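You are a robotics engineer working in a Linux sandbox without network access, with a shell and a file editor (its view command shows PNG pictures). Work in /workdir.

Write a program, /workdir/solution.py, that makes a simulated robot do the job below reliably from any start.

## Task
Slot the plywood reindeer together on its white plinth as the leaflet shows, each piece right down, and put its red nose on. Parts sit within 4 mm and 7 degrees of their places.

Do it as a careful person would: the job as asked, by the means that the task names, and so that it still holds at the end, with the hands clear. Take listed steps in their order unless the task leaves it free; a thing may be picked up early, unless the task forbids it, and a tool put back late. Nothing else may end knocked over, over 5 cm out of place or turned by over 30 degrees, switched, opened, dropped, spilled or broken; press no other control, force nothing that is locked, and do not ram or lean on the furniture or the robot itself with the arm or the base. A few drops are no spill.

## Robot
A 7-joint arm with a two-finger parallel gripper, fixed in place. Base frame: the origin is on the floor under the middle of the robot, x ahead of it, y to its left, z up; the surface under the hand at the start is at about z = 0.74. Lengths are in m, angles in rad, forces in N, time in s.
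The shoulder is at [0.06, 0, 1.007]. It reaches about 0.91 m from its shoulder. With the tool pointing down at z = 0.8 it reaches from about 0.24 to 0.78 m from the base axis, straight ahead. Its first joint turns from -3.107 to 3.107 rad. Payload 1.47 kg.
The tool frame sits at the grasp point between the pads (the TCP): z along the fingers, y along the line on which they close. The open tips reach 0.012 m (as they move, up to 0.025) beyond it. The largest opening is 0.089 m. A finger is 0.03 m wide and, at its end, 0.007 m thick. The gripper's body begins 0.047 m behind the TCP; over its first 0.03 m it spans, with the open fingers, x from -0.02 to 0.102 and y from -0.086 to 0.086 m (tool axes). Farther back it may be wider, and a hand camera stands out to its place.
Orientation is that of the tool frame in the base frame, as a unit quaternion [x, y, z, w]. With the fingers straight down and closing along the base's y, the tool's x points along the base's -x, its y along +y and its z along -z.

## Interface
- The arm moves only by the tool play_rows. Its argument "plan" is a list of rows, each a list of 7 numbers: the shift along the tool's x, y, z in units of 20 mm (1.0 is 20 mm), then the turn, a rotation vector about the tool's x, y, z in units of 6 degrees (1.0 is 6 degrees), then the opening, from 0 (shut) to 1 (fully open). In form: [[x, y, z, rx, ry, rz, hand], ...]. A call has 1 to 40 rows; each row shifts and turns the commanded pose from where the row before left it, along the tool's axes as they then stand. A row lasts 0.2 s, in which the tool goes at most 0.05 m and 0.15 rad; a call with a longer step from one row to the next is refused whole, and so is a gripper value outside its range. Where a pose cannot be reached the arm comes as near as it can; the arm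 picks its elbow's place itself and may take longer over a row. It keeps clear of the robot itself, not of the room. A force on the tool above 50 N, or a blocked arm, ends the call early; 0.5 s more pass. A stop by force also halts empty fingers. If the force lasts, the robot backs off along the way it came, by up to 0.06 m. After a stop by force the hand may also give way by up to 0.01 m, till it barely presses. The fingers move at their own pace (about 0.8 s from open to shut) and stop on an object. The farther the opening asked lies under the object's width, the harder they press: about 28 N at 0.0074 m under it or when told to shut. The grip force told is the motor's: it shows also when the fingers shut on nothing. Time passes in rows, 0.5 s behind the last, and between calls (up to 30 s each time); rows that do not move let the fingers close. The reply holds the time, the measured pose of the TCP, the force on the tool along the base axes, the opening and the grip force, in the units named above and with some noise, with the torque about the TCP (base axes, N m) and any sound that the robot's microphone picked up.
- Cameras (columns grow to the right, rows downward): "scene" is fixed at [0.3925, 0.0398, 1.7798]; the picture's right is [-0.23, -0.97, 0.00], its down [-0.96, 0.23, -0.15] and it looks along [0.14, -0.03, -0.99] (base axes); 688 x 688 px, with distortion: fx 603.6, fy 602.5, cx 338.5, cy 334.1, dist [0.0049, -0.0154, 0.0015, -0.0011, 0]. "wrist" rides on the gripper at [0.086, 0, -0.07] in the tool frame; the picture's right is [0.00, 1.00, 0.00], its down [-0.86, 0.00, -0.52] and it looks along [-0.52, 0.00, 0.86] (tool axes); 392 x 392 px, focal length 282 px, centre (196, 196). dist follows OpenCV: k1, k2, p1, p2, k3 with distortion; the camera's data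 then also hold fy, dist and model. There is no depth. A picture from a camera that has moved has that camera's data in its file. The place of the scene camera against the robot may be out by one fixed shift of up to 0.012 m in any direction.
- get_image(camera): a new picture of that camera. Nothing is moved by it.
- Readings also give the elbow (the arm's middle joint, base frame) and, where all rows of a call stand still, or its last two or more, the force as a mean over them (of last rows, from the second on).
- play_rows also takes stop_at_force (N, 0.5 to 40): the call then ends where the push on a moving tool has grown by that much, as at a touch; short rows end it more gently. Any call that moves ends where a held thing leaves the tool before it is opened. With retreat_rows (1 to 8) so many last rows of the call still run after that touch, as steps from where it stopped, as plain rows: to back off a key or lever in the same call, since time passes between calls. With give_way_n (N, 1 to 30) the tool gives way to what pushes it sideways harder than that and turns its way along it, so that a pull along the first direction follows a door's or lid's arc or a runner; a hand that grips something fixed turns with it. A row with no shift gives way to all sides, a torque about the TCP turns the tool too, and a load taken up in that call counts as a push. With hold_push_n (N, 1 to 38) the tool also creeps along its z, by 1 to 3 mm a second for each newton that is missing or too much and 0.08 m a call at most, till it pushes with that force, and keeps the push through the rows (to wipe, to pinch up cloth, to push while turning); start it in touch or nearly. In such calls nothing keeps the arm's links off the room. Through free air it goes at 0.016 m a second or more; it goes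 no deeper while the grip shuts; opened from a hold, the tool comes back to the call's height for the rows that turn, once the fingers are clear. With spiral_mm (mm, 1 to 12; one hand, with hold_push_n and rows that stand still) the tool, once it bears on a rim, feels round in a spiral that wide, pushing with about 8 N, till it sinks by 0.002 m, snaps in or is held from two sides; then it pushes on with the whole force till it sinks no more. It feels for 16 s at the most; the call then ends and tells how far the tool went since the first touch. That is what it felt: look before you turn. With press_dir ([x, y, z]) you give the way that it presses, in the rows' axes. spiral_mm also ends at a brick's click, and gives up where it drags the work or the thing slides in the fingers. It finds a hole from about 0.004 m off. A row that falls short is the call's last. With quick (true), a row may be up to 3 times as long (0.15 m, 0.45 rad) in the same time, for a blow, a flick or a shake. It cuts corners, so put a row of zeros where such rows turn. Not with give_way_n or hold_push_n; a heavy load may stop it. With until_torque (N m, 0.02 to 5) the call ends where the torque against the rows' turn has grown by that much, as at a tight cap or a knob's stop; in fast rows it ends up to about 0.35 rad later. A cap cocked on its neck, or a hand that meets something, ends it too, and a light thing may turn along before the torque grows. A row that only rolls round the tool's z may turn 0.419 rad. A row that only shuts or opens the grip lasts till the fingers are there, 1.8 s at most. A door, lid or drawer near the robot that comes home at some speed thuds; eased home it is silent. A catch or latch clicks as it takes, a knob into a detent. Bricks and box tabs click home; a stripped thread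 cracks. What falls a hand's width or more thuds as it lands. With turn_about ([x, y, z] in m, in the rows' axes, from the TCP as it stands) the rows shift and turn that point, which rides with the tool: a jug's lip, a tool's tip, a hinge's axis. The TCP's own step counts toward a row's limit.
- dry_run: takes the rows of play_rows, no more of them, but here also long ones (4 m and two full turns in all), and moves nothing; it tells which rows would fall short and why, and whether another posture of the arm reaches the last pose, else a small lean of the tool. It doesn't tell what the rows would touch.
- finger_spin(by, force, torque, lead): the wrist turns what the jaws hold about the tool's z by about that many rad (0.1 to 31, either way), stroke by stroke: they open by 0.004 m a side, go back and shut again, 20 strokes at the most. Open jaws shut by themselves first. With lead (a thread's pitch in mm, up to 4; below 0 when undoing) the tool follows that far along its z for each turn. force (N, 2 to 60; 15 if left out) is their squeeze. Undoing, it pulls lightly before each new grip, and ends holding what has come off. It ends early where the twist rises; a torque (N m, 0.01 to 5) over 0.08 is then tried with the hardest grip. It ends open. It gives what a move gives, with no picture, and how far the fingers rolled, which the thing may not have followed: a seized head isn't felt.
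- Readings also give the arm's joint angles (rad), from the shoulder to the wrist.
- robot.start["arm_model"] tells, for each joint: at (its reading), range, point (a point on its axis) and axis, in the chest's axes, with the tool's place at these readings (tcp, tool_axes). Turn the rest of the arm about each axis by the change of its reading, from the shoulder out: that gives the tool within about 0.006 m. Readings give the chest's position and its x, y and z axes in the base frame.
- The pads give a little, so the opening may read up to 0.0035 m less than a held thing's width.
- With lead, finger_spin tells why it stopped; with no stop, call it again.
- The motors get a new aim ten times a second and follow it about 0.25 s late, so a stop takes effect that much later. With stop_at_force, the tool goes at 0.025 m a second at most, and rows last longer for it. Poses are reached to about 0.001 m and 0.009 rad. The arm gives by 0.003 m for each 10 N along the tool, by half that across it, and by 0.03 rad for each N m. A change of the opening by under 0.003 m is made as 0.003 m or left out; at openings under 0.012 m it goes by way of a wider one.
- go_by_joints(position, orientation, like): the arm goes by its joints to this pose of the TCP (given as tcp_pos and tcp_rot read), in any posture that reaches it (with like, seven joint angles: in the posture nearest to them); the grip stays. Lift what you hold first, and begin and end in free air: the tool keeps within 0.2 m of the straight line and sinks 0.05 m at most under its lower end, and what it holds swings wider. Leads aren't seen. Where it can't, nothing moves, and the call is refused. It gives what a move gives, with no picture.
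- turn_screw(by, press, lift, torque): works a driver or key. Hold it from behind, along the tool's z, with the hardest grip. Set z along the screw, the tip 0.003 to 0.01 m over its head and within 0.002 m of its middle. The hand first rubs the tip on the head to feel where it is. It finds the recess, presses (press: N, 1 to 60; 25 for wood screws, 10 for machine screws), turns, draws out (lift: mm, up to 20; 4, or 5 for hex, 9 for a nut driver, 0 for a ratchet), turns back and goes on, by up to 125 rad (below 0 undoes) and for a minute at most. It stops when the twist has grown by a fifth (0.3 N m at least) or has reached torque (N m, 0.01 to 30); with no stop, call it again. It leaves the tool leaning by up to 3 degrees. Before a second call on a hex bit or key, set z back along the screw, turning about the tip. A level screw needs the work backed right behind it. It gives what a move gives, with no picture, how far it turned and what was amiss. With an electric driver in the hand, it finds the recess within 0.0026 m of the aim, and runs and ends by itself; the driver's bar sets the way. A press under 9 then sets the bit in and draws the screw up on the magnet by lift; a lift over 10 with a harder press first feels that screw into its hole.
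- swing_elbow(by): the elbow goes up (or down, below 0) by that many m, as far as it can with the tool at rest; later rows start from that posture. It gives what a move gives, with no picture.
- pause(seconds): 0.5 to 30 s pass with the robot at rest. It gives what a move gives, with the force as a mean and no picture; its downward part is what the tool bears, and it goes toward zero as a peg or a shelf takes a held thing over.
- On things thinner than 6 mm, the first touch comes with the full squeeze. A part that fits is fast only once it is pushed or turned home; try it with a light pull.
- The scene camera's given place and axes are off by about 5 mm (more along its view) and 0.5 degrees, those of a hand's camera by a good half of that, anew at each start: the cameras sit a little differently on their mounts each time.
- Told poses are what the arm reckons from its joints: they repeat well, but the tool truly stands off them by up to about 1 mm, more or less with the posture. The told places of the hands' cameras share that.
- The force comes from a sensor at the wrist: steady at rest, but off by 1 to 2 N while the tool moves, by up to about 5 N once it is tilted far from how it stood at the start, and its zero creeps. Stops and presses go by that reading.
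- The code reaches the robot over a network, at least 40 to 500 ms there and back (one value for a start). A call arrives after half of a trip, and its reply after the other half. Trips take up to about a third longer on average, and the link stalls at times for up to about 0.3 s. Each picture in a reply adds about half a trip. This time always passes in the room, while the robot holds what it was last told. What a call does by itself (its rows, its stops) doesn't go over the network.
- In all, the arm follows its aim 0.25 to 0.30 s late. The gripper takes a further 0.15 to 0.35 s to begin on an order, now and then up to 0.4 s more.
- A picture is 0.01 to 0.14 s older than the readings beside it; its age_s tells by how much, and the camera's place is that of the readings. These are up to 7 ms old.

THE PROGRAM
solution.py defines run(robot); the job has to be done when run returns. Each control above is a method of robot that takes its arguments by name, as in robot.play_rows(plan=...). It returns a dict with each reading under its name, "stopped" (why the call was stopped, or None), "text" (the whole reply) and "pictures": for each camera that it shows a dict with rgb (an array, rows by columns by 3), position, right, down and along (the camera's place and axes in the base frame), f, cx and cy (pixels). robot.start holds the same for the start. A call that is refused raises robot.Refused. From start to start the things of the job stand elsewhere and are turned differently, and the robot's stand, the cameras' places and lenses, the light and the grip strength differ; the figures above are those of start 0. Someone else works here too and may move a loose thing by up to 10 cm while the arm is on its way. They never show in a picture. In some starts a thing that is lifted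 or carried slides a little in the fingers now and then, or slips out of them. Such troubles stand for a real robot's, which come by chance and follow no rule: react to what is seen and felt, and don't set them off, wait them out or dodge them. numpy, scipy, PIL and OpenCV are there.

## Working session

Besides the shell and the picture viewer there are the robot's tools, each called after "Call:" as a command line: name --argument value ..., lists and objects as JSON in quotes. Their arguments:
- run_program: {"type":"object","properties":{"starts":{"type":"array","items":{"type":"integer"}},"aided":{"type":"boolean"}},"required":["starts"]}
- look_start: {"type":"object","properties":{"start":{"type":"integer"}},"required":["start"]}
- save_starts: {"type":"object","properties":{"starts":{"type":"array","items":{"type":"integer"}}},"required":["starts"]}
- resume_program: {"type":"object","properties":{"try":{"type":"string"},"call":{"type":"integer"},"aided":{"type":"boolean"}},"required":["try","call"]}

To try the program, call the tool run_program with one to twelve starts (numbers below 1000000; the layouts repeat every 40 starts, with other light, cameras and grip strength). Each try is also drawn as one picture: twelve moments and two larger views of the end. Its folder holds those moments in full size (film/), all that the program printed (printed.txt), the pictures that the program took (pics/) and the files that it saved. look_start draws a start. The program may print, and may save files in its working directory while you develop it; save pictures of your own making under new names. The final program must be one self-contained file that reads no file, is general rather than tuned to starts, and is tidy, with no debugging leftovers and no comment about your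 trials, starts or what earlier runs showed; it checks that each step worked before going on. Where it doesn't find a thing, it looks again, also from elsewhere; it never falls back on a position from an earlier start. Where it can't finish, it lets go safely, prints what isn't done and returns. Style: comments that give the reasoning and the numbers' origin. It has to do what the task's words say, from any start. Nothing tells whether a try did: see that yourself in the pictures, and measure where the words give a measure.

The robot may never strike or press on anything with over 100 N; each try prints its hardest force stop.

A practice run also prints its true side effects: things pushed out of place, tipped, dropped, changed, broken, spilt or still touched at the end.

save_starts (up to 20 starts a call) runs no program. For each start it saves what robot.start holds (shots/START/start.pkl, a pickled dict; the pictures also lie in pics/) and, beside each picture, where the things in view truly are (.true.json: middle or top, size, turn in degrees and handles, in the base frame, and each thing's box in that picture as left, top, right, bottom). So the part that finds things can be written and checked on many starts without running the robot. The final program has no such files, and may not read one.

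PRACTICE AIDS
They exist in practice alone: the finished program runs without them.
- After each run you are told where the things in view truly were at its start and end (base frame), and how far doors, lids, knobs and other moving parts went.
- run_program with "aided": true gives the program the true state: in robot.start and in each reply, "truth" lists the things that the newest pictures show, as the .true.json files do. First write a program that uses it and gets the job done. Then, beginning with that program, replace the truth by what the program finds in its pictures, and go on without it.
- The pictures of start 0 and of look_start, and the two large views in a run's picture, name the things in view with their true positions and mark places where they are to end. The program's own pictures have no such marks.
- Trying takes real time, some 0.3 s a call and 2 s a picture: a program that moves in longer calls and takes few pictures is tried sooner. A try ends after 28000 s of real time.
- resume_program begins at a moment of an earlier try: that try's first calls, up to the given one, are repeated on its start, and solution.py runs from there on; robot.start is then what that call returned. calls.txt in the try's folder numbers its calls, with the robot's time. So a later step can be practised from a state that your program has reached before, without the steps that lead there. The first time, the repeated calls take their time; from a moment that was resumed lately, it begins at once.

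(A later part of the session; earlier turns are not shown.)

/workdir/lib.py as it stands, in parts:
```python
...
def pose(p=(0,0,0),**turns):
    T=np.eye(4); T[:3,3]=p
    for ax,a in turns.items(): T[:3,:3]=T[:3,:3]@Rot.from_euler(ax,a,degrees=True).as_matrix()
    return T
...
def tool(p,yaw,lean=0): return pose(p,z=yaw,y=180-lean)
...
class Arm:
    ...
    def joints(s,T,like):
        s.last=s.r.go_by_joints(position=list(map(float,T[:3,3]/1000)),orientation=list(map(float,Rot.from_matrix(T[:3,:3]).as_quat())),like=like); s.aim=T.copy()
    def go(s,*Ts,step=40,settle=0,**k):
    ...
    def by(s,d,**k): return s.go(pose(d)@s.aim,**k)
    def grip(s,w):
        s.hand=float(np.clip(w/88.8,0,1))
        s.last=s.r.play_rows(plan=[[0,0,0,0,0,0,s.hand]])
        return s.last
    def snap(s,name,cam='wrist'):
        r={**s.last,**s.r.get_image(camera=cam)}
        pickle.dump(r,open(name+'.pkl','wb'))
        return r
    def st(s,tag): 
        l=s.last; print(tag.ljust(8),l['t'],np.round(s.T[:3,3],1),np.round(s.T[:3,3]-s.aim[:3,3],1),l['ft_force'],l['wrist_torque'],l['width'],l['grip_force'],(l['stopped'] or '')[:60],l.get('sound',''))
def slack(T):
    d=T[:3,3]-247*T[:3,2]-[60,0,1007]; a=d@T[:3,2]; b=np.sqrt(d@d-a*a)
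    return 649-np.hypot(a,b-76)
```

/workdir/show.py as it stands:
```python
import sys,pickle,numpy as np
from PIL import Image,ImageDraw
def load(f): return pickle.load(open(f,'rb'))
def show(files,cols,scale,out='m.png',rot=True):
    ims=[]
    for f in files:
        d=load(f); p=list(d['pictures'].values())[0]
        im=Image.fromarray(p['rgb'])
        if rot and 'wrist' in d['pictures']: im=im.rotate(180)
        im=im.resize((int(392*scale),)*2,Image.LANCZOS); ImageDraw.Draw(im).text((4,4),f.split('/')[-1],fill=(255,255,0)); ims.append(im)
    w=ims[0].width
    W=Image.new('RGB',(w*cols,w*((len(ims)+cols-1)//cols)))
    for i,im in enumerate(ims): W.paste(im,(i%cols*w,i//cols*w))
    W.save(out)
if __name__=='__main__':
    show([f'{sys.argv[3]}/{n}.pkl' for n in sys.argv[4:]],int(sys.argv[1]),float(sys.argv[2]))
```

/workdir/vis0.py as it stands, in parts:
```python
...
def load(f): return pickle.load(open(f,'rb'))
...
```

View /workdir/m.png

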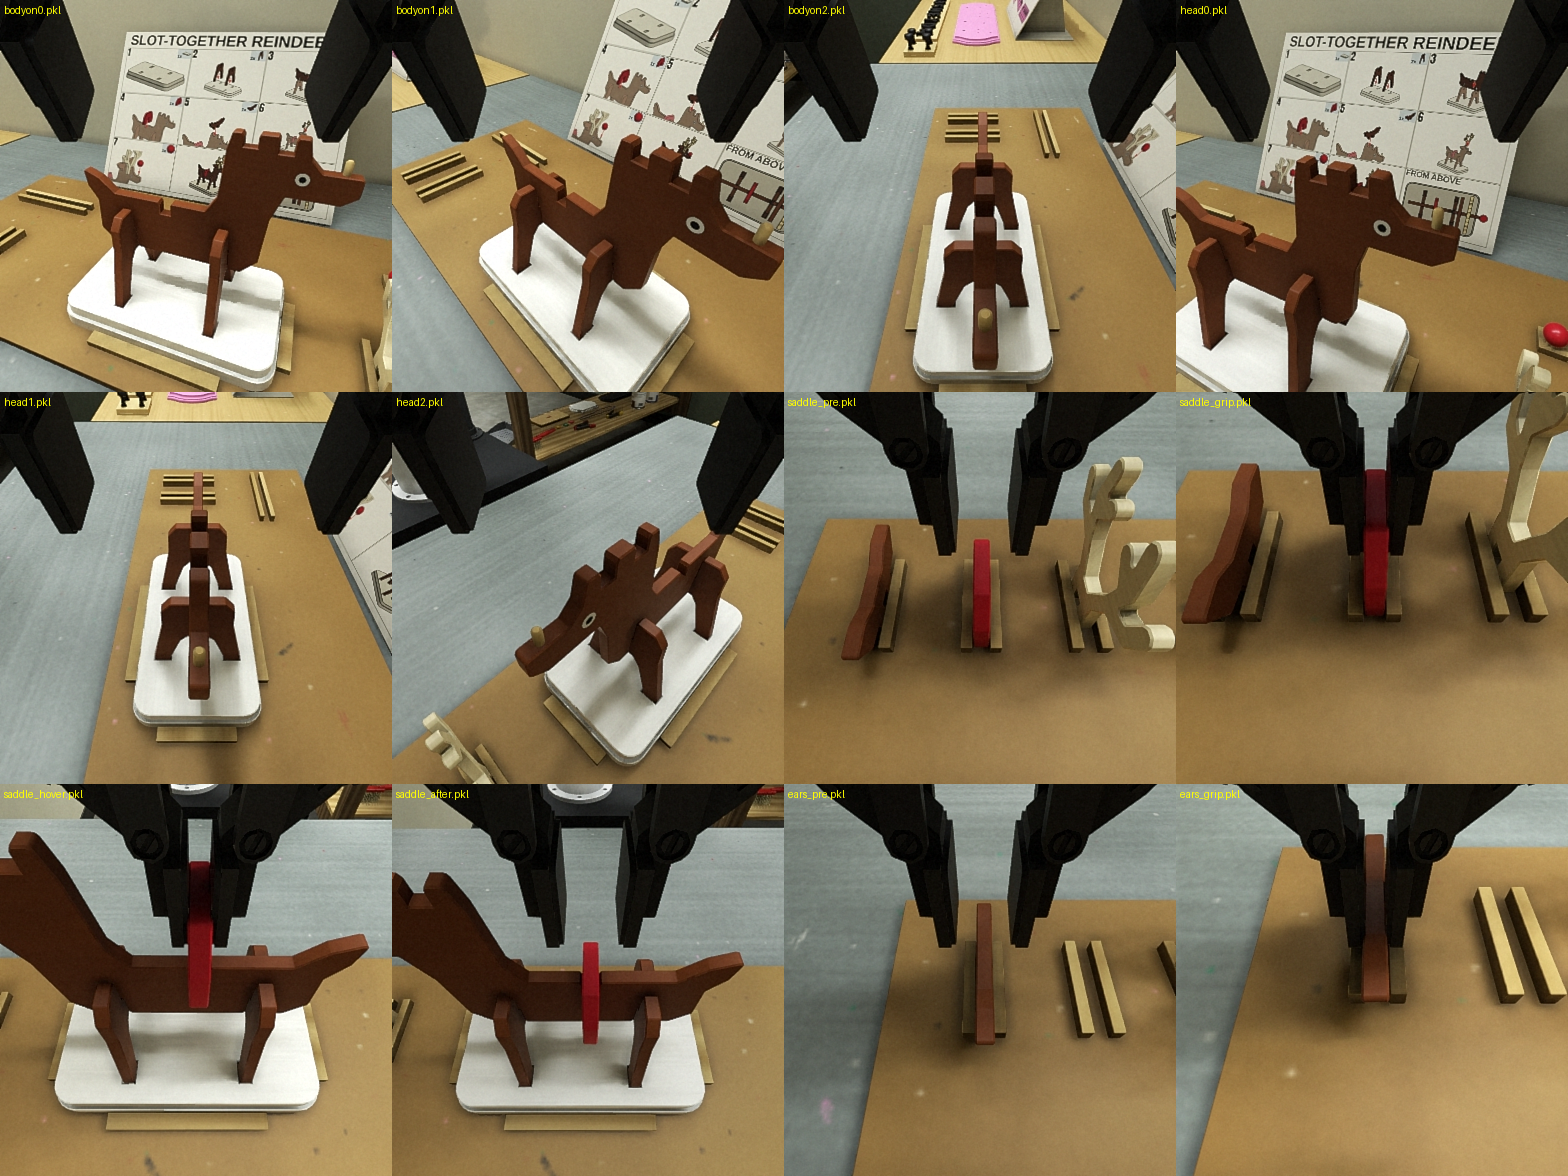

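```bash
cd /workdir && python3 - <<'E'
import json,pickle,numpy as np
for s in range(30):
    t=json.load(open(f'shots/{s}/pics/000_scene.true.json'))['things']
    d=pickle.load(open(f'shots/{s}/start.pkl','rb'))
    p=[x for x in t if 'plinth' in x['name']]
    print(s,p[0]['centre'] if p else None,len(t),d['tcp_pos'],np.round(d['chest position'],3) if 'chest position' in d else '')
print(d.keys())
E
cat > ex2.py <<'E'
def run(robot):
    a=Arm(robot)
    a.hand=1; a.joints(tool((500,10,1050),180),[0,0,0,1.8,0,1.35,0])
    def truth(cam='scene'):
        r=robot.get_image(camera=cam); return r['truth']
    t=truth()
    t=t['things'] if isinstance(t,dict) else t
    pl=[x for x in t if 'plinth' in x['name']][0]
    px,py=np.array(pl['centre'][:2])*1000
    P=pose((px,py,774.8),z=-90)
    def tell(tag):
        t=truth(); t=t['things'] if isinstance(t,dict) else t
        print(tag,[(x['name'].split()[-1],np.round(np.array(x['centre'])*1000-[px,py,0]).astype(int).tolist(),x['yaw'],x['tilt']) for x in t if 'board' not in x['name']])
    def job(name,src,G,dst,lift,enter,short,carry,opening=30):
        a.hand=opening/88.8
        up=a.aim.copy(); up[2,3]=max(up[2,3],min(carry,1000))
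        T=src@G; H=T.copy(); H[2,3]=max(T[2,3]+lift,min(carry,900)); M=H.copy(); M[2,3]=up[2,3]
        while slack(M)<15: M[:2,3]*=0.98
        while slack(H)<5: H[:2,3]*=0.99
        print(name,'slack',slack(T),slack(pose((0,0,lift))@T),slack(dst@G))
        a.go(up,M,pose((0,0,30))@T,settle=1); a.snap(name+'_pre')
        a.go(T,step=10,settle=1); a.grip(0); a.st('grip'); a.snap(name+'_grip')
        T2=dst@G; H2=T2.copy(); H2[2,3]=carry; M[2,3]=carry
        while slack(M)<15: M[:2,3]*=0.98
        for k,(W,step) in enumerate([(pose((0,0,lift))@T,10),(M,30),(H2,30),(pose((0,0,enter+4))@T2,10)]):
            try: a.go(W,step=step,settle=k==3)
            except SystemExit: pass
            if a.last['stopped']:
                a.st(f'STOP {name} {k}'); print(a.last['text']); a.aim=a.T; a.snap(name+'_lost'); tell('lost'); return False
        T=T2
        a.snap(name+'_hover'); a.st('hover')
        for d in [(0,0),(-.8,0),(.8,0),(0,.8),(0,-.8),(-1.6,0),(1.6,0),(0,1.6),(0,-1.6)]:
            a.go(pose((*d,enter+3))@T,step=4,settle=1)
            a.go(pose((*d,short))@T,step=2,stop_at_force=5); a.st(f'{name} {d} {a.T[2,3]-T[2,3]:.1f}')
            if a.T[2,3]-T[2,3]<max(short,0)+4.5: break
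        else: print('FAILED',name)
        a.snap(name+'_down')
        a.grip(opening); a.snap(name+'_open')
        a.by((0,0,45),step=15,settle=1); a.snap(name+'_after'); return True
    X=lambda x,y,z=0:pose((px+x,py+y,749),z=z)
    Z=pose(z=90)
    B=P@pose((0,0,46))
    tell('start')
    ok=job('leg1',X(-15,265),tool((0,0,97),180),P@pose((45,0,-12))@Z,25,12,0,920)
    ok=ok and job('leg2',X(-15,325),tool((0,0,97),180),P@pose((-45,0,-12))@Z,25,12,0,920)
    ok=ok and job('body',X(115,274.5,-90),tool((62,0,105),0,-30),B,25,44,0,990)
    ok=ok and job('saddle',X(-15,-255),tool((0,0,52),180),B@pose((-8,0,19))@Z,30,37,14,1020,22)
    ok=ok and job('ears',X(-15,-320),tool((0,0,40),180),B@pose((59.8,0,104))@Z,30,22,10,1020,22)
    ok=ok and job('antlers',X(-15,-190),tool((0,0,29+27),180),B@pose((83.7,0,100))@Z,30,26,0,1040,16)
    up=a.aim.copy(); up[2,3]=1050
    while slack(up)<15: up[:2,3]*=0.98
    a.go(up,tool((px,py-160,1000),135))
    ok=ok and job('nose',pose((px+105,py-225,757),z=-90),tool((0,0,2.5+24),180),B@pose((121,0,104)),20,10,-1,970,34)
    a.by((0,0,40)); tell('end')
E
cat lib.py ex2.py > solution.py
```

```text
0 [0.582, 0.01, 0.762] 9 [0.4623, -0.0287, 1.0145] [0.    0.    1.007]
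1 [0.582, -0.04, 0.762] 8 [0.4404, -0.2677, 1.083] [0.    0.    1.007]
2 [0.582, -0.04, 0.762] 9 [0.4714, -0.2004, 1.0307] [-0.     0.     1.007]
3 [0.632, 0.06, 0.762] 8 [0.3767, -0.1079, 1.087] [0.    0.    1.007]
4 [0.582, 0.06, 0.762] 10 [0.5049, 0.0212, 1.0259] [-0.     0.     1.007]
5 [0.582, 0.06, 0.762] 8 [0.4685, -0.2329, 1.0802] [-0.    -0.     1.007]
6 [0.632, 0.06, 0.762] 9 [0.4545, -0.0886, 1.0033] [-0.     0.     1.007]
7 [0.582, -0.04, 0.762] 9 [0.4282, -0.1927, 1.0433] [-0.    -0.     1.007]
8 [0.582, 0.01, 0.762] 9 [0.4352, -0.0728, 1.0853] [-0.     0.     1.007]
9 [0.582, -0.04, 0.762] 9 [0.412, 0.21, 1.0388] [-0.     0.     1.007]
10 [0.582, 0.01, 0.762] 9 [0.3752, 0.0051, 1.089] [ 0.    -0.     1.007]
11 [0.582, -0.09, 0.762] 9 [0.4431, -0.2979, 1.0471] [-0.     0.     1.007]
12 [0.582, 0.01, 0.762] 8 [0.3825, 0.2364, 1.0579] [0.    0.    1.007]
13 [0.582, 0.01, 0.762] 10 [0.514, 0.0814, 1.0286] [0.    0.    1.007]
14 [0.582, -0.09, 0.762] 8 [0.3223, -0.3222, 1.0397] [-0.     0.     1.007]
15 [0.582, 0.01, 0.762] 9 [0.4113, -0.2122, 1.0334] [-0.     0.     1.007]
16 None 7 [0.4323, 0.2469, 1.0439] [0.    0.    1.007]
17 None 7 [0.3704, 0.3627, 1.0752] [ 0.    -0.     1.007]
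18 [0.582, 0.01, 0.762] 8 [0.3902, 0.2487, 1.0814] [-0.     0.     1.007]
19 None 7 [0.3782, 0.333, 1.0255] [-0.     0.     1.007]
20 None 7 [0.3528, 0.3236, 1.031] [0.    0.    1.007]
21 [0.582, 0.11, 0.762] 9 [0.3492, 0.1561, 1.069] [-0.    -0.     1.007]
22 None 7 [0.3087, -0.2598, 1.0069] [-0.    -0.     1.007]
23 None 7 [0.2897, -0.2386, 0.9984] [ 0.    -0.     1.007]
24 [0.582, 0.01, 0.762] 8 [0.3849, -0.1391, 1.0921] [ 0.    -0.     1.007]
25 [0.582, 0.11, 0.762] 9 [0.385, 0.0733, 1.092] [-0.    -0.     1.007]
26 [0.632, 0.06, 0.762] 9 [0.4595, -0.0584, 1.0382] [-0.     0.     1.007]
27 [0.632, 0.01, 0.762] 9 [0.4532, 0.0072, 1.0392] [0.    0.    1.007]
28 [0.582, 0.01, 0.762] 9 [0.376, 0.1093, 1.0434] [0.    0.    1.007]
29 [0.632, 0.01, 0.762] 9 [0.3909, -0.0242, 1.0552] [-0.    -0.     1.007]
dict_keys(['stopped', 'text', 't', 'tcp_pos', 'tcp_rot', 'ft_force', 'wrist_torque', 'width', 'grip_force', 'joint angles', 'elbow', 'chest position', 'chest axes', 'pictures', 'arm_model'])
```

Call:
run_program --starts '[0,1,2,3]' --aided true

```text
start 0: the program ran to its end; ended at 144 s after 117 calls; force stops 0; side effects: none; picture: runs/014_start0/film.png
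truly, at the start (base frame, m): pair of reindeer legs middle [0.567, 0.335, 0.8], turned -90.0 degrees; pair of reindeer legs middle [0.567, 0.275, 0.8], turned -90.0 degrees; reindeer body middle [0.697, 0.262, 0.812], turned -90.0 degrees; reindeer saddle middle [0.567, -0.245, 0.772], turned -90.0 degrees; reindeer ears middle [0.567, -0.31, 0.764], turned -90.0 degrees; reindeer antlers middle [0.567, -0.18, 0.794], turned -90.0 degrees; reindeer nose middle [0.687, -0.215, 0.766], turned -90.0 degrees; reindeer plinth middle [0.582, 0.01, 0.762], turned -90.0 degrees; reindeer work board middle [0.637, 0.01, 0.752], turned -90.0 degrees
truly, at the end (base frame, m): pair of reindeer legs middle [0.582, 0.055, 0.814], turned -90.0 degrees; pair of reindeer legs middle [0.582, -0.035, 0.814], turned -90.0 degrees; reindeer body middle [0.582, -0.013, 0.884], turned -90.0 degrees; reindeer saddle middle [0.582, 0.018, 0.865], turned -91.0 degrees; reindeer ears middle [0.583, -0.05, 0.94], turned -90.0 degrees; reindeer antlers middle [0.582, -0.074, 0.967], turned -90.0 degrees; reindeer nose middle [0.605, -0.267, 0.758], turned 54.0 degrees; reindeer plinth middle [0.582, 0.01, 0.762], turned -90.0 degrees; reindeer work board middle [0.637, 0.01, 0.752], turned -90.0 degrees; reindeer leaflet middle [0.896, 0.057, 0.873], turned -89.0 degrees
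er    83.0 [582.3  17.6 931.6] [ 0.3 -0.4 -1.2] [0.1, 0.4, 0.1] [-0.05, 0.02, 0.0] 0.0088 28.2  
saddle (0, 0) 13.0 87.5 [582.5  17.4 904.8] [ 0.5 -0.6 -1. ] [0.0, 0.0, -0.3] [0.0, 0.0, -0.01] 0.0088 27.5  
ears slack 129.92586103770623 127.3890705329818 156.07118236028674
grip     97.4 [ 567.2 -309.9  787.9] [ 0.2  0.1 -1.1] [0.0, 0.0, 0.2] [0.0, 0.0, 0.0] 0.0088 28.0  
hover    104.5 [582.4 -49.7 989.6] [ 0.4  0.1 -1.2] [0.0, 0.4, -0.5] [-0.06, 0.0, -0.01] 0.0088 27.5  
ears (0, 0) 8.9 107.8 [582.8 -49.4 973.7] [ 0.8  0.4 -1.1] [0.1, 0.1, -0.1] [-0.02, 0.03, 0.0] 0.0088 28.1  
antlers slack 184.80899008775742 180.94733877121507 148.43730513865017
grip     116.7 [ 567.6 -180.   803.4] [ 0.6  0.  -1.6] [-0.3, 0.3, 0.1] [-0.05, -0.02, 0.0] 0.0088 27.5  
hover    123.0 [ 583.   -73.8 1005.3] [ 1.  -0.1 -1.5] [-0.2, 0.3, -0.2] [-0.04, -0.01, 0.0] 0.0088 27.6  
antlers (0, 0) -0.6 127.7 [583.  -74.  976.2] [ 1.  -0.3 -0.6] [0.3, 0.4, 0.1] [-0.06, 0.05, -0.01] 0.0088 28.0  
nose slack 61.69181977015239 60.55212757212291 152.9569973902136
grip     139.3 [ 687.7 -215.2  783. ] [ 0.7 -0.2 -0.5] [-0.1, 0.3, -0.3] [-0.06, 0.0, 0.0] 0.0208 27.8  
STOP nose 1 141.9 [ 679.6 -212.6  903.4] [ 0.8 -0.2  0.1] [-0.1, -0.2, -0.4] [0.05, -0.01, 0.0] 0.0 21.1 stopped in row 4: the held thing left the tool; the commande 
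t: 141.9
tcp_pos: [0.6796, -0.2126, 0.9034]
tcp_rot: [0.708, -0.707, 0.001, 0.001]
ft_force: [-0.1, -0.2, -0.4]
wrist_torque: [0.05, -0.01, 0.0]
width: 0.0
grip_force: 21.1
joint angles: [-0.288, 0.71, -0.065, 1.213, 0.042, 1.22, 1.218]
elbow: [0.2798, -0.069, 1.1951]
joints allow a turn about the tool's z of: [2.094, -4.538]
chest position: [0.0, 0.0001, 1.007]
chest axes: [[1.0, 0.0, 0.0], [0.0, 1.0, 0.0], [0.0, 0.0, 1.0]]
stopped in row 4: the held thing left the tool; the commanded pose is now the measured one
lost [('legs', [0, 45, 814], -90.0, 0), ('legs', [0, -45, 814], -90.0, 0), ('body', [0, -23, 884], -90.0, 0), ('saddle', [0, 8, 865], -91.0, 0), ('ears', [1, -60, 940], -90.0, 0), ('antlers', [0, -84, 967], -90.0, 0), ('nose', [24, -281, 759], 47.0, 152), ('plinth', [0, 0, 762], -90.0, 0), ('leaflet', [314, 47, 873], -89.0, 0)]
end [('legs', [0, 45, 814], -90.0, 0), ('legs', [0, -45, 814], -90.0, 0), ('body', [0, -23, 884], -90.0, 0), ('saddle', [0, 8, 865], -91.0, 0), ('ears', [1, -60, 940], -90.0, 0), ('antlers', [0, -84, 967], -90.0, 0), ('nose', [23, -277, 758], 54.0, 146), ('plinth', [0, 0, 762], -90.0, 0), ('leaflet', [314, 47, 873], -89.0, 0)]

start 1: the program ran to its end; ended at 201 s after 131 calls; force stops 0; side effects: none; picture: runs/014_start1/film.png
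truly, at the start (base frame, m): pair of reindeer legs middle [0.567, 0.285, 0.8], turned -90.0 degrees; pair of reindeer legs middle [0.567, 0.225, 0.8], turned -90.0 degrees; reindeer body middle [0.697, 0.212, 0.812], turned -90.0 degrees; reindeer saddle middle [0.567, -0.295, 0.772], turned -90.0 degrees; reindeer ears middle [0.567, -0.36, 0.764], turned -90.0 degrees; reindeer antlers middle [0.567, -0.23, 0.794], turned -90.0 degrees; reindeer nose middle [0.687, -0.265, 0.766], turned -90.0 degrees; reindeer plinth middle [0.582, -0.04, 0.762], turned -90.0 degrees
truly, at the end (base frame, m): pair of reindeer legs middle [0.582, 0.008, 0.814], turned -90.0 degrees; pair of reindeer legs middle [0.583, -0.089, 0.814], turned -90.0 degrees; reindeer body middle [0.583, -0.045, 0.882], turned -90.0 degrees; reindeer saddle middle [0.583, -0.049, 0.874], turned -90.0 degrees; reindeer ears middle [0.596, -0.401, 0.753], turned 6.0 degrees; reindeer antlers middle [0.567, -0.23, 0.794], turned -90.0 degrees; reindeer nose middle [0.687, -0.265, 0.766], turned -90.0 degrees; reindeer plinth middle [0.582, -0.04, 0.762], turned -90.0 degrees; reindeer work board middle [0.637, -0.04, 0.752], turned -90.0 degrees; reindeer leaflet middle [0.894, -0.071, 0.873], turned -90.0 degrees
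27.6 stopped in row 10: the force on the tool changed by as much  
saddle (0, -0.8) 26.3 161.0 [582.9 -33.1 918.1] [ 0.9 -0.3  0. ] [0.3, 0.3, 0.5] [-0.03, 0.06, -0.01] 0.0088 27.7 stopped in row 10: the force on the tool changed by as much  
saddle (-1.6, 0) 25.9 165.7 [581.9 -32.7 917.7] [ 1.5 -0.7  0. ] [0.5, 0.1, 0.6] [0.02, 0.05, -0.02] 0.0088 27.7 stopped in row 10: the force on the tool changed by as much  
saddle (1.6, 0) 26.6 170.3 [584.  -32.2 918.4] [ 0.4 -0.2  0. ] [0.1, 0.6, 0.2] [-0.06, 0.08, -0.01] 0.0088 27.9 stopped in row 10: the force on the tool changed by as much  
saddle (0, 1.6) 25.8 174.8 [583.1 -31.3 917.6] [ 1.1 -0.9  0. ] [0.6, 0.3, 0.8] [-0.04, 0.08, -0.01] 0.0088 28.3 stopped in row 10: the force on the tool changed by as much  
saddle (0, -1.6) 23.8 179.8 [583.1 -35.3 915.6] [ 1.1 -1.7  0. ] [0.4, -0.7, 0.5] [-0.03, 0.08, 0.0] 0.0088 28.0 stopped in row 12: the force on the tool changed by as much  
FAILED saddle
ears slack 102.41906529040966 100.00936420735786 149.61840851312348
grip     191.8 [ 567.2 -360.8  789.4] [ 0.2 -0.8  0.4] [0.3, 0.1, 0.2] [-0.02, 0.01, -0.01] 0.0092 28.1  
STOP ears 1 195.2 [ 567.2 -360.7  929.8] [ 0.2 -0.7 -0. ] [0.7, 0.4, -0.8] [-0.06, 0.09, -0.01] 0.0 19.6 stopped in row 4: the held thing left the tool; the commande 
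t: 195.2
tcp_pos: [0.5672, -0.3607, 0.9298]
tcp_rot: [1.0, -0.001, 0.0, 0.001]
ft_force: [0.7, 0.4, -0.8]
wrist_torque: [-0.06, 0.09, -0.01]
width: 0.0
grip_force: 19.6
joint angles: [-0.527, 0.557, -0.122, 1.388, 0.066, 1.201, -0.654]
elbow: [0.229, -0.1059, 1.2281]
joints allow a turn about the tool's z of: [4.014, -2.618]
chest position: [0.0001, 0.0001, 1.007]
chest axes: [[1.0, 0.0, -0.0001], [0.0, 1.0, 0.0], [0.0001, 0.0, 1.0]]
stopped in row 4: the held thing left the tool; the commanded pose is now the measured one
lost [('legs', [0, 48, 814], -90.0, 4), ('legs', [1, -49, 814], -90.0, 4), ('body', [1, -5, 882], -90.0, 40), ('saddle', [1, -9, 874], -90.0, 16), ('ears', [14, -361, 753], 6.0, 90), ('antlers', [-15, -190, 794], -90.0, 0), ('nose', [105, -225, 766], -90.0, 0), ('plinth', [0, 0, 762], -90.0, 0), ('leaflet', [312, -31, 873], -90.0, 0)]
end [('legs', [0, 48, 814], -90.0, 4), ('legs', [1, -49, 814], -90.0, 4), ('body', [1, -5, 882], -90.0, 40), ('saddle', [1, -9, 874], -90.0, 16), ('ears', [14, -361, 753], 6.0, 90), ('antlers', [-15, -190, 794], -90.0, 0), ('nose', [105, -225, 766], -90.0, 0), ('plinth', [0, 0, 762], -90.0, 0), ('leaflet', [312, -31, 873], -90.0, 0)]

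start 2: the program ran to its end; ended at 71 s after 53 calls; force stops 0; side effects: none; picture: runs/014_start2/film.png
truly, at the start (base frame, m): pair of reindeer legs middle [0.567, 0.285, 0.8], turned -90.0 degrees; pair of reindeer legs middle [0.567, 0.225, 0.8], turned -90.0 degrees; reindeer body middle [0.697, 0.212, 0.812], turned -90.0 degrees; reindeer saddle middle [0.567, -0.295, 0.772], turned -90.0 degrees; reindeer ears middle [0.567, -0.36, 0.764], turned -90.0 degrees; reindeer antlers middle [0.567, -0.23, 0.794], turned -90.0 degrees; reindeer nose middle [0.687, -0.265, 0.766], turned -90.0 degrees; reindeer plinth middle [0.582, -0.04, 0.762], turned -90.0 degrees; reindeer work board middle [0.637, -0.04, 0.752], turned -90.0 degrees
truly, at the end (base frame, m): pair of reindeer legs middle [0.582, 0.005, 0.814], turned -90.0 degrees; pair of reindeer legs middle [0.582, -0.085, 0.814], turned -90.0 degrees; reindeer body middle [0.632, 0.213, 0.76], turned -92.0 degrees; reindeer saddle middle [0.567, -0.295, 0.772], turned -90.0 degrees; reindeer ears middle [0.567, -0.36, 0.764], turned -90.0 degrees; reindeer antlers middle [0.567, -0.23, 0.794], turned -90.0 degrees; reindeer nose middle [0.687, -0.265, 0.766], turned -90.0 degrees; reindeer plinth middle [0.582, -0.04, 0.762], turned -90.0 degrees; reindeer work board middle [0.637, -0.04, 0.752], turned -90.0 degrees; reindeer leaflet middle [0.899, -0.012, 0.873], turned -91.0 degrees
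884085 157.61514210817876 185.25868598967168
grip     12.4 [567.2 225.5 846.3] [0.2 0.5 0.3] [0.1, -0.1, 0.1] [0.02, 0.02, -0.01] 0.0092 21.3  
hover    19.8 [582.6 -85.7 876. ] [ 0.6 -0.7  0.2] [0.1, -0.1, -0.3] [0.02, 0.04, -0.01] 0.0092 21.0  
leg1 (0, 0) 8.8 23.0 [582.6 -85.4 868.6] [ 0.6 -0.4  0. ] [0.2, 0.0, -0.2] [0.02, 0.04, -0.01] 0.0092 21.6 stopped in row 6: the force on the tool changed by as much a 
leg1 (-0.8, 0) 0.6 26.6 [581.9 -85.5 860.4] [ 0.7 -0.5  0.6] [0.3, -0.1, 0.5] [0.01, 0.04, -0.01] 0.0089 21.4  
leg2 slack 136.12498363010445 131.34588534773468 191.94704876049587
grip     36.7 [567.4 284.9 846.4] [ 0.4 -0.1  0.4] [-0.1, -0.1, 0.0] [0.03, 0.01, -0.01] 0.0092 20.9  
hover    44.0 [582.8   4.8 875.4] [ 0.8 -0.2 -0.4] [-0.2, -0.1, -0.3] [0.01, -0.01, 0.0] 0.0092 21.1  
leg2 (0, 0) 9.0 47.4 [582.8   4.7 868.8] [ 0.8 -0.3  0. ] [-0.1, -0.1, -0.3] [0.0, 0.0, -0.01] 0.0092 21.0 stopped in row 6: the force on the tool changed by as much a 
leg2 (-0.8, 0) 0.6 50.9 [582.4   4.2 860.4] [ 1.2 -0.8  0.6] [-0.2, -0.1, 0.6] [0.03, -0.03, -0.01] 0.0089 20.4  
body slack 83.13782094396163 80.10969446585511 134.2251011908986
grip     62.1 [697.7 172.3 853.7] [ 0.7 -0.2 -0.3] [0.1, 0.0, 0.1] [-0.01, 0.03, 0.0] 0.0092 20.9  
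STOP body 1 65.2 [697.5 172.8 985.9] [ 0.5  0.3 -0. ] [0.0, 0.2, -0.3] [-0.03, -0.01, -0.01] 0.0 16.9 stopped in row 4: the held thing left the tool; the commande 
t: 65.2
tcp_pos: [0.6975, 0.1728, 0.9859]
tcp_rot: [0.683, 0.684, 0.182, -0.183]
ft_force: [0.0, 0.2, -0.3]
wrist_torque: [-0.03, -0.01, -0.01]
width: 0.0
grip_force: 16.9
joint angles: [-0.15, 0.646, 0.379, 1.223, 0.309, 1.241, -1.515]
elbow: [0.276, -0.0129, 1.212]
joints allow a turn about the tool's z of: [4.712, -1.92]
chest position: [-0.0, 0.0001, 1.0069]
chest axes: [[1.0, 0.0, 0.0], [0.0, 1.0, 0.0], [0.0, 0.0, 1.0]]
stopped in row 4: the held thing left the tool; the commanded pose is now the measured one
lost [('legs', [0, 45, 814], -90.0, 0), ('legs', [0, -45, 814], -90.0, 0), ('body', [50, 253, 760], -92.0, 96), ('ears', [-15, -320, 764], -90.0, 0), ('leaflet', [317, 28, 873], -91.0, 0), ('plinth', [0, 0, 762], -90.0, 0)]
end [('legs', [0, 45, 814], -90.0, 0), ('legs', [0, -45, 814], -90.0, 0), ('body', [50, 253, 760], -92.0, 96), ('saddle', [-15, -255, 772], -90.0, 0), ('ears', [-15, -320, 764], -90.0, 0), ('antlers', [-15, -190, 794], -90.0, 0), ('nose', [105, -225, 766], -90.0, 0), ('plinth', [0, 0, 762], -90.0, 0), ('leaflet', [317, 28, 873], -91.0, 0)]

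start 3: the program ran to its end; ended at 106 s after 84 calls; force stops 0; side effects: none; picture: runs/014_start3/film.png
truly, at the start (base frame, m): pair of reindeer legs middle [0.617, 0.385, 0.8], turned -90.0 degrees; pair of reindeer legs middle [0.617, 0.325, 0.8], turned -90.0 degrees; reindeer body middle [0.747, 0.312, 0.812], turned -90.0 degrees; reindeer saddle middle [0.617, -0.195, 0.772], turned -90.0 degrees; reindeer ears middle [0.617, -0.26, 0.764], turned -90.0 degrees; reindeer antlers middle [0.617, -0.13, 0.794], turned -90.0 degrees; reindeer nose middle [0.737, -0.165, 0.766], turned -90.0 degrees; reindeer plinth middle [0.632, 0.06, 0.762], turned -90.0 degrees
truly, at the end (base frame, m): pair of reindeer legs middle [0.632, 0.105, 0.814], turned -90.0 degrees; pair of reindeer legs middle [0.632, 0.015, 0.814], turned -90.0 degrees; reindeer body middle [0.633, 0.037, 0.884], turned -90.0 degrees; reindeer saddle middle [0.633, 0.068, 0.865], turned -91.0 degrees; reindeer ears middle [0.627, -0.108, 0.759], turned -92.0 degrees; reindeer antlers middle [0.616, -0.136, 0.794], turned -90.0 degrees; reindeer nose middle [0.737, -0.165, 0.766], turned -90.0 degrees; reindeer plinth middle [0.632, 0.06, 0.762], turned -90.0 degrees; reindeer work board middle [0.687, 0.06, 0.752], turned -90.0 degrees; reindeer leaflet middle [0.948, 0.068, 0.873], turned -89.0 degrees
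[631.6 104.7 875.8] [-0.4 -0.3  0. ] [0.1, 0.1, 0.0] [-0.02, 0.02, 0.0] 0.0088 24.2  
leg2 (0, 0) -0.3 40.9 [632.3 105.1 859.5] [ 0.3  0.1 -0.3] [0.0, 0.0, 0.5] [-0.02, 0.04, 0.02] 0.0088 24.1  
body slack 19.35352705006767 16.79788696987623 120.66302128799987
grip     51.4 [746.2 272.3 853.8] [-0.8 -0.2 -0.2] [0.3, 0.1, 0.0] [-0.02, 0.02, 0.01] 0.0088 23.8  
hover    58.0 [632.2  -2.  973.4] [ 0.2  0.  -0.4] [0.2, 0.0, -0.9] [-0.01, 0.03, 0.01] 0.0088 24.3  
body (0, 0) 0.1 64.5 [632.6  -2.2 925.9] [ 0.6 -0.2  0.1] [0.3, -0.1, -0.2] [0.0, 0.06, 0.05] 0.0088 23.7  
saddle slack 133.22040633535312 129.97342145043456 131.89361067611833
grip     74.9 [ 617.2 -195.1  800.8] [ 0.2 -0.1 -0.2] [0.2, 0.0, 0.2] [0.0, 0.03, 0.01] 0.0088 23.9  
hover    83.3 [632.5  67.7 932. ] [ 0.5 -0.3 -0.8] [0.3, -0.1, -0.1] [-0.01, 0.05, 0.01] 0.0088 23.7  
saddle (0, 0) 12.8 87.6 [632.8  67.8 904.6] [ 0.8 -0.2 -1.2] [0.1, 0.2, 0.4] [-0.06, 0.03, -0.01] 0.0088 23.8  
ears slack 109.52574056372373 107.0844377633 112.38181666541084
grip     97.4 [ 617.  -260.7  788.8] [ 0.  -0.7 -0.2] [0.2, -0.1, 0.2] [-0.01, 0.02, 0.0] 0.0092 24.5  
STOP ears 2 102.9 [ 631.3  -18.9 1019.8] [ 0.4 -0.  -0.2] [0.5, -0.4, 0.4] [0.03, 0.07, 0.0] 0.0 19.1 stopped in row 9: the held thing left the tool; the commande 
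t: 102.9
tcp_pos: [0.6313, -0.0189, 1.0198]
tcp_rot: [1.0, -0.001, -0.001, 0.002]
ft_force: [0.5, -0.4, 0.4]
wrist_torque: [0.03, 0.07, 0.0]
width: 0.0
grip_force: 19.1
joint angles: [-0.232, 0.339, 0.25, 1.463, -0.087, 1.351, 0.024]
elbow: [0.2051, -0.0209, 1.266]
joints allow a turn about the tool's z of: [3.142, -3.142]
chest position: [0.0, -0.0001, 1.0071]
chest axes: [[1.0, 0.0, 0.0], [0.0, 1.0, 0.0001], [0.0, -0.0001, 1.0]]
heard: thud
stopped in row 9: the held thing left the tool; the commanded pose is now the measured one
lost [('legs', [0, 45, 814], -90.0, 0), ('legs', [0, -45, 814], -90.0, 0), ('body', [1, -23, 884], -90.0, 0), ('saddle', [1, 8, 865], -91.0, 0), ('ears', [-5, -168, 759], -92.0, 113), ('antlers', [-16, -196, 794], -90.0, 9), ('nose', [105, -225, 766], -90.0, 0), ('plinth', [0, 0, 762], -90.0, 0), ('leaflet', [316, 8, 873], -89.0, 0)]
end [('legs', [0, 45, 814], -90.0, 0), ('legs', [0, -45, 814], -90.0, 0), ('body', [1, -23, 884], -90.0, 0), ('saddle', [1, 8, 865], -91.0, 0), ('ears', [-5, -168, 759], -92.0, 113), ('antlers', [-16, -196, 794], -90.0, 9), ('nose', [105, -225, 766], -90.0, 0), ('plinth', [0, 0, 762], -90.0, 0), ('leaflet', [316, 8, 873], -89.0, 0)]
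```

```bash
cd /workdir && cut -c1-170 runs/014_start1/printed.txt | head -30; python3 - <<'E'
from show import *
show([f'runs/014_start1/{n}.pkl' for n in 'body_grip body_hover body_down body_after'.split()]+[f'runs/014_start0/{n}.pkl' for n in 'antlers_grip antlers_hover nose_pre nose_grip'.split()]+['runs/014_start0/nose_lost.pkl','runs/014_start1/ears_lost.pkl','runs/014_start2/body_lost.pkl','runs/014_start3/ears_lost.pkl'],4,1.0)
E
```

```text
start [('legs', [-15, 325, 800], -90.0, 0), ('legs', [-15, 265, 800], -90.0, 0), ('body', [115, 252, 812], -90.0, 0), ('saddle', [-15, -255, 772], -90.0, 0), ('ears', [-1
leg1 slack 162.65230691884085 157.61514210817876 185.25868598967168
grip     12.5 [566.9 224.7 846.5] [-0.1 -0.3  0.5] [0.0, 0.0, 0.3] [-0.01, 0.0, 0.0] 0.0092 28.3  
hover    20.6 [582.9 -85.5 877.3] [ 0.9 -0.5  1.5] [-0.7, 0.1, 3.2] [0.01, 0.02, 0.0] 0.0088 27.5  
leg1 (0, 0) 17.5 23.6 [582.8 -85.5 877.3] [ 0.8 -0.5  0. ] [-0.2, 0.0, 1.3] [0.01, 0.04, 0.0] 0.0088 28.0 stopped in row 3: the force on the tool changed by as much a 
leg1 (-0.8, 0) 17.5 26.2 [582.6 -85.3 877.3] [ 1.4 -0.3  0. ] [0.1, -0.1, 0.8] [0.0, 0.02, 0.0] 0.0088 27.7 stopped in row 3: the force on the tool changed by as much a 
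leg1 (0.8, 0) 17.5 28.9 [583.1 -85.5 877.3] [ 0.3 -0.5  0. ] [-0.4, 0.4, 0.6] [-0.04, -0.01, -0.01] 0.0088 28.1 stopped in row 4: the force on the tool changed by as much
leg1 (0, 0.8) 17.5 31.6 [583.  -85.4 877.3] [ 1.  -1.2  0. ] [-0.3, 0.2, 0.8] [-0.03, 0.01, -0.01] 0.0088 28.1 stopped in row 4: the force on the tool changed by as much 
leg1 (0, -0.8) 17.5 34.3 [583.1 -85.9 877.3] [ 1.1 -0.1  0. ] [-0.2, 0.4, 0.6] [-0.05, 0.02, 0.0] 0.0088 28.0 stopped in row 3: the force on the tool changed by as much a
leg1 (-1.6, 0) 17.7 36.8 [581.9 -85.6 877.5] [ 1.5 -0.6  0. ] [1.7, -0.3, -0.3] [-0.08, -0.09, -0.02] 0.0088 28.0 stopped in row 3: the force on the tool changed by as mu
leg1 (1.6, 0) 17.6 39.7 [583.3 -85.4 877.4] [-0.3 -0.4  0. ] [-0.4, -0.3, 0.7] [0.05, -0.03, -0.01] 0.0088 27.7 stopped in row 3: the force on the tool changed by as much
leg1 (0, 1.6) 17.6 42.4 [583.3 -84.4 877.4] [ 1.3 -1.   0. ] [-0.1, -0.2, 0.3] [0.02, 0.02, 0.0] 0.0088 28.5 stopped in row 4: the force on the tool changed by as much a 
leg1 (0, -1.6) 17.6 45.3 [582.7 -86.5 877.4] [0.7 0.1 0. ] [0.5, 0.0, 0.5] [0.07, -0.02, 0.01] 0.0088 27.4 stopped in row 4: the force on the tool changed by as much a 
FAILED leg1
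leg2 slack 136.12498363010445 131.34588534773468 191.94704876049587
grip     56.9 [567.3 284.8 846.2] [ 0.3 -0.2  0.2] [0.2, 0.4, 0.2] [-0.07, 0.01, 0.0] 0.0092 27.2  
hover    64.8 [582.5   4.9 875.2] [ 0.5 -0.1 -0.6] [0.3, 0.3, -0.1] [-0.05, 0.05, 0.0] 0.0088 28.3  
leg2 (0, 0) 0.4 68.8 [583.    5.1 860.2] [1.  0.1 0.4] [-0.1, 0.0, 1.3] [0.0, 0.06, -0.01] 0.0088 28.4  
body slack 83.13782094396163 80.10969446585511 134.2251011908986
grip     81.6 [697.4 172.1 853.9] [ 0.4 -0.4 -0.1] [0.5, -0.2, 0.1] [0.04, 0.06, 0.04] 0.0088 27.7  
hover    90.8 [ 582.8 -102.1  973.6] [ 0.8 -0.1 -0.2] [0.1, -0.1, -0.4] [-0.01, 0.12, 0.07] 0.0088 27.9  
body (0, 0) 46.2 94.0 [ 582.8 -102.6  972. ] [ 0.8 -0.6  0. ] [-0.1, -0.1, 0.2] [0.0, 0.03, 0.02] 0.0088 27.5 stopped in row 4: the force on the tool changed by as much a
body (-0.8, 0) 46.2 96.7 [ 582.5 -102.   972. ] [1.3 0.  0. ] [0.1, 0.0, 0.4] [-0.02, 0.01, 0.01] 0.0088 27.7 stopped in row 3: the force on the tool changed by as much a
body (0.8, 0) 46.1 99.4 [ 583.3 -102.   971.9] [0.5 0.  0. ] [-0.3, 0.0, 0.1] [-0.04, 0.08, 0.03] 0.0092 28.1 stopped in row 4: the force on the tool changed by as much a
body (0, 0.8) 46.1 102.1 [ 583.  -101.8  971.9] [ 1.  -0.6  0. ] [-0.1, 0.1, 0.0] [-0.02, 0.03, 0.01] 0.0088 27.5 stopped in row 4: the force on the tool changed by as mu
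body (0, -0.8) 46.2 104.8 [ 582.9 -103.4  972. ] [ 0.9 -0.6  0. ] [-0.4, 0.0, 0.1] [-0.02, 0.0, 0.0] 0.0088 27.8 stopped in row 3: the force on the tool changed by as muc
body (-1.6, 0) 46.1 107.5 [ 581.6 -102.7  971.9] [ 1.2 -0.7  0. ] [0.3, -0.2, 0.2] [0.01, 0.06, 0.03] 0.0088 28.5 stopped in row 4: the force on the tool changed by as mu
body (1.6, 0) 46.3 110.2 [ 583.7 -102.2  972.1] [ 0.1 -0.2  0. ] [-0.5, -0.3, -0.1] [0.01, 0.1, 0.03] 0.0092 28.4 stopped in row 3: the force on the tool changed by as mu
body (0, 1.6) 46.2 113.0 [ 583.  -100.4  972. ] [1. 0. 0.] [0.1, -0.1, 0.2] [0.01, 0.06, 0.04] 0.0088 27.7 stopped in row 4: the force on the tool changed by as much a 
body (0, -1.6) 46.1 115.7 [ 583.  -104.4  971.9] [ 1.  -0.8  0. ] [0.3, 0.2, -0.1] [-0.03, 0.08, 0.06] 0.0088 27.6 stopped in row 3: the force on the tool changed by as m
```

View /workdir/m.png

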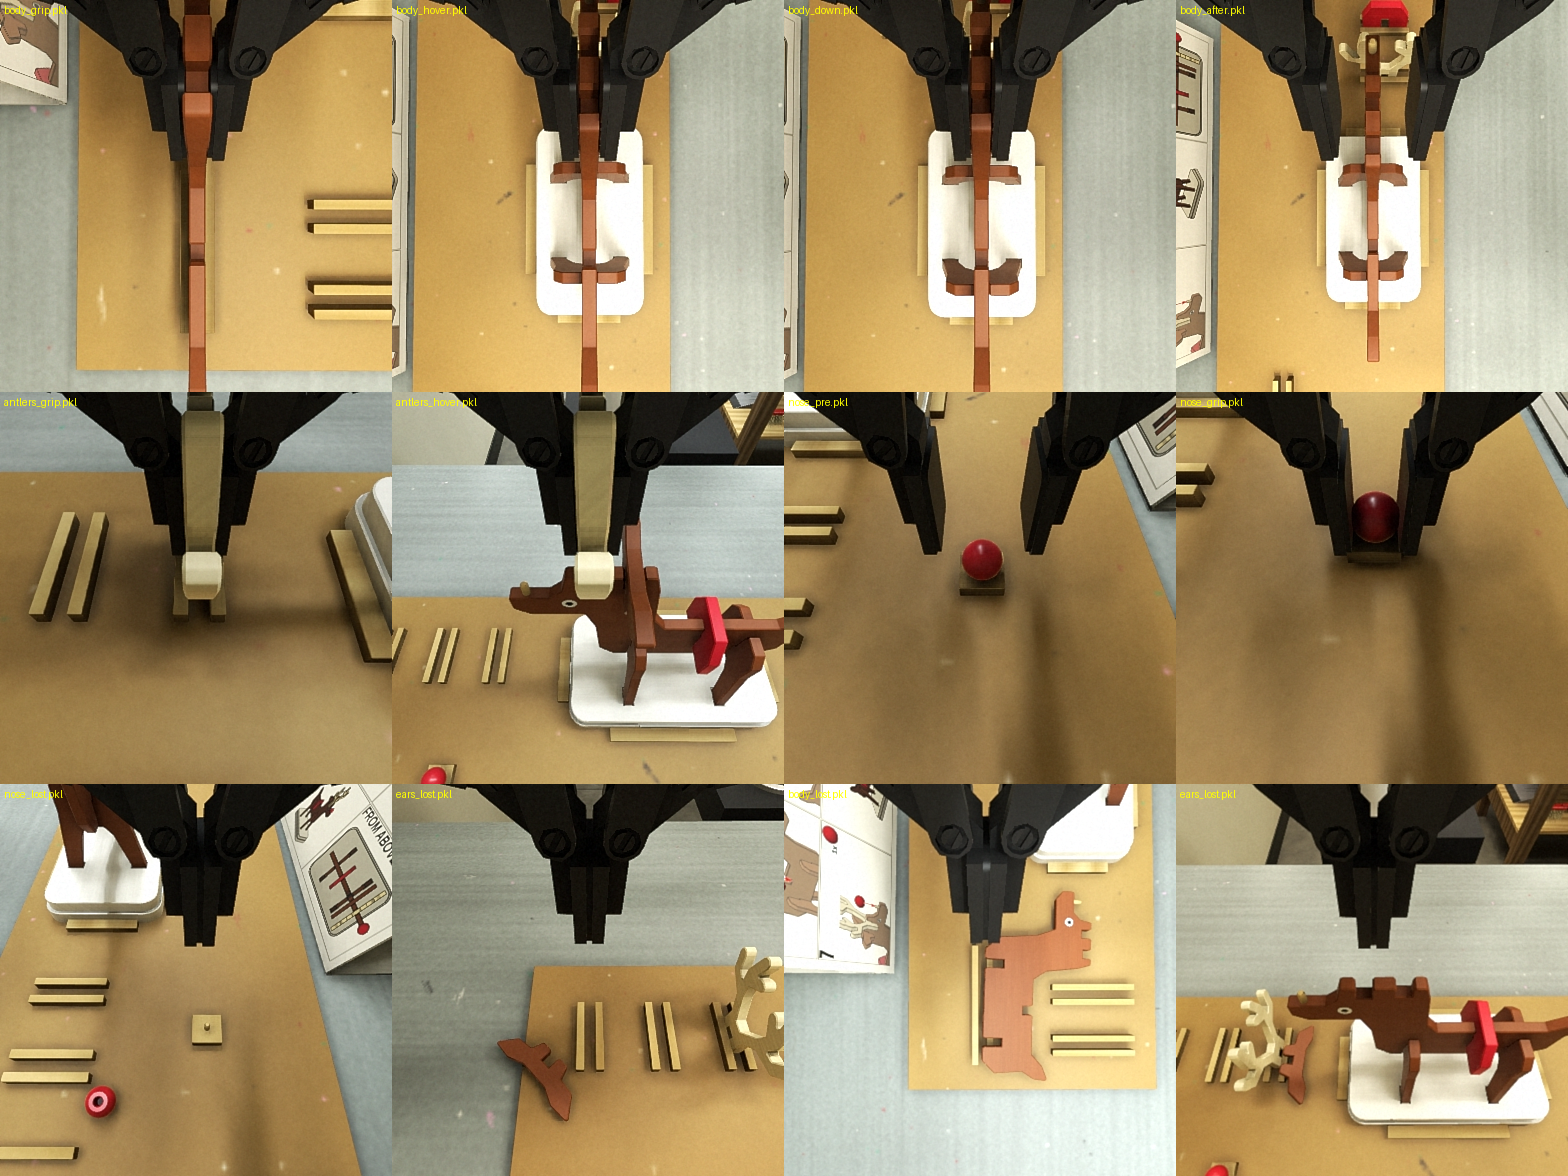

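```bash
cd /workdir && cat > ex2.py <<'E'
def run(robot):
    a=Arm(robot)
    a.hand=1; a.joints(tool((500,10,1050),180),[0,0,0,1.8,0,1.35,0])
    def truth(cam='scene'):
        t=robot.get_image(camera=cam)['truth']; return t['things'] if isinstance(t,dict) else t
    pl=[x for x in truth()+truth('wrist') if 'plinth' in x['name']][0]
    px,py=np.array(pl['centre'][:2])*1000
    P=pose((px,py,774.8),z=-90)
    log=open('log.txt','w')
    def say(*x): print(*x,file=log,flush=True)
    def tell(tag):
        say(tag,[(x['name'].split()[-1],np.round(np.array(x['centre'])*1000-[px,py,0]).astype(int).tolist(),x['yaw'],x['tilt']) for x in truth() if 'board' not in x['name'] and 'leaflet' not in x['name']])
    def rel(name,tag):
        r=a.snap(name+'_'+tag); t=r['truth']; t=t['things'] if isinstance(t,dict) else t
        c=[x for x in t if name[:3] in x['name'].split()[-1]]
        if not c: return None,None
        x=min(c,key=lambda x:np.linalg.norm(np.array(x['centre'])*1000-a.T[:3,3]))
        return np.array(x['centre'])*1000-a.T[:3,3],(x['yaw'],x['tilt'])
    state={'ok':True}
    def job(name,src,G,dst,lift,enter,short,carry,opening=30):
        a.hand=opening/88.8
        up=a.aim.copy(); up[2,3]=max(up[2,3],min(carry,1000))
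        T=src@G; H=T.copy(); H[2,3]=max(T[2,3]+lift,min(carry,900)); M=H.copy(); M[2,3]=up[2,3]
        while slack(M)<15: M[:2,3]*=0.98
        a.go(up,M,pose((0,0,30))@T,settle=1); a.snap(name+'_pre')
        a.go(T,step=10,settle=1); a.grip(0); r0,o0=rel(name,'grip'); t0=a.last['t']
        say(name,'grip',a.last['grip_force'],r0 if r0 is None else r0.round(0),o0)
        T2=dst@G; H2=T2.copy(); H2[2,3]=carry; M[2,3]=carry
        while slack(M)<15: M[:2,3]*=0.98
        W=[(pose((0,0,lift))@T,10),(M,20),(H2,20),(pose((0,0,enter+14))@T2,10)]
        if not state['ok']: W=W[:3]+[(M,20),(pose((0,0,lift+10))@T,20)]
        for k,(W,step) in enumerate(W):
            try: a.go(W,step=step)
            except SystemExit: pass
            if a.last['stopped']:
                say('  STOP',name,k,round(a.last['t']-t0,1),(a.T[:3,3]-T[:3,3]).round(),a.last['stopped'][:50]); a.aim=a.T; a.grip(opening); a.snap(name+'_lost'); tell('  lost')
                if name[:3] in('leg','bod'): state['ok']=False
                return
            r,o=rel(name,f'w{k}')
            if r is not None and r0 is not None and (np.abs(r-r0).max()>1.6 or o!=o0): say('  slid',k,round(a.last['t']-t0,1),(r-r0).round(0),o)
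        if not state['ok']:
            a.go(pose((0,0,6))@T,step=4,stop_at_force=5); a.grip(opening); a.by((0,0,45),step=15); return
        T=T2
        if r is not None and r0 is not None and np.abs(r-r0).max()>1.6: T=pose(np.where(abs(r-r0)>1.6,r0-r,0))@T
        for d in [(0,0),(-.8,0),(.8,0),(0,.8),(0,-.8),(-1.6,0),(1.6,0)]:
            a.go(pose((*d,enter+3))@T,step=4,settle=1)
            a.go(pose((*d,short))@T,step=2,stop_at_force=5)
            if a.T[2,3]-T[2,3]<max(short,0)+4.5: break
        else:
            say('  FAILED',name); state['ok']=False
        a.grip(opening)
        a.by((0,0,45),step=15,settle=1); a.snap(name+'_after')
    X=lambda x,y,z=0:pose((px+x,py+y,749),z=z)
    Z=pose(z=90)
    B=P@pose((0,0,46))
    job('leg1',X(-15,265),tool((0,0,85),180),P@pose((45,0,-12))@Z,25,12,0,910)
    job('leg2',X(-15,325),tool((0,0,85),180),P@pose((-45,0,-12))@Z,25,12,0,910)
    job('body',X(115,274.5,-90),tool((10,0,56),0,0 if px<600 else -10),B,25,44,0,950)
    job('saddle',X(-15,-255),tool((0,0,52),180),B@pose((-8,0,19))@Z,30,37,14,1020,22)
    job('ears',X(-15,-320),tool((0,0,39),180),B@pose((59.8,0,104))@Z,30,22,10,1020,22)
    job('antlers',X(-15,-190),tool((0,0,44),180),B@pose((83.7,0,100))@Z,30,26,10,1030,16)
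    up=a.aim.copy(); up[2,3]=1050
    while slack(up)<15: up[:2,3]*=0.98
    a.go(up,tool((px,py-160,1000),135))
    job('nose',pose((px+105,py-225,757),z=-90),tool((0,0,2.5+24),180),B@pose((121,0,104)),20,10,-1,980,34)
    a.by((0,0,40)); tell('end')
E
cat lib.py ex2.py > solution.py
```

```text
(no output)
```

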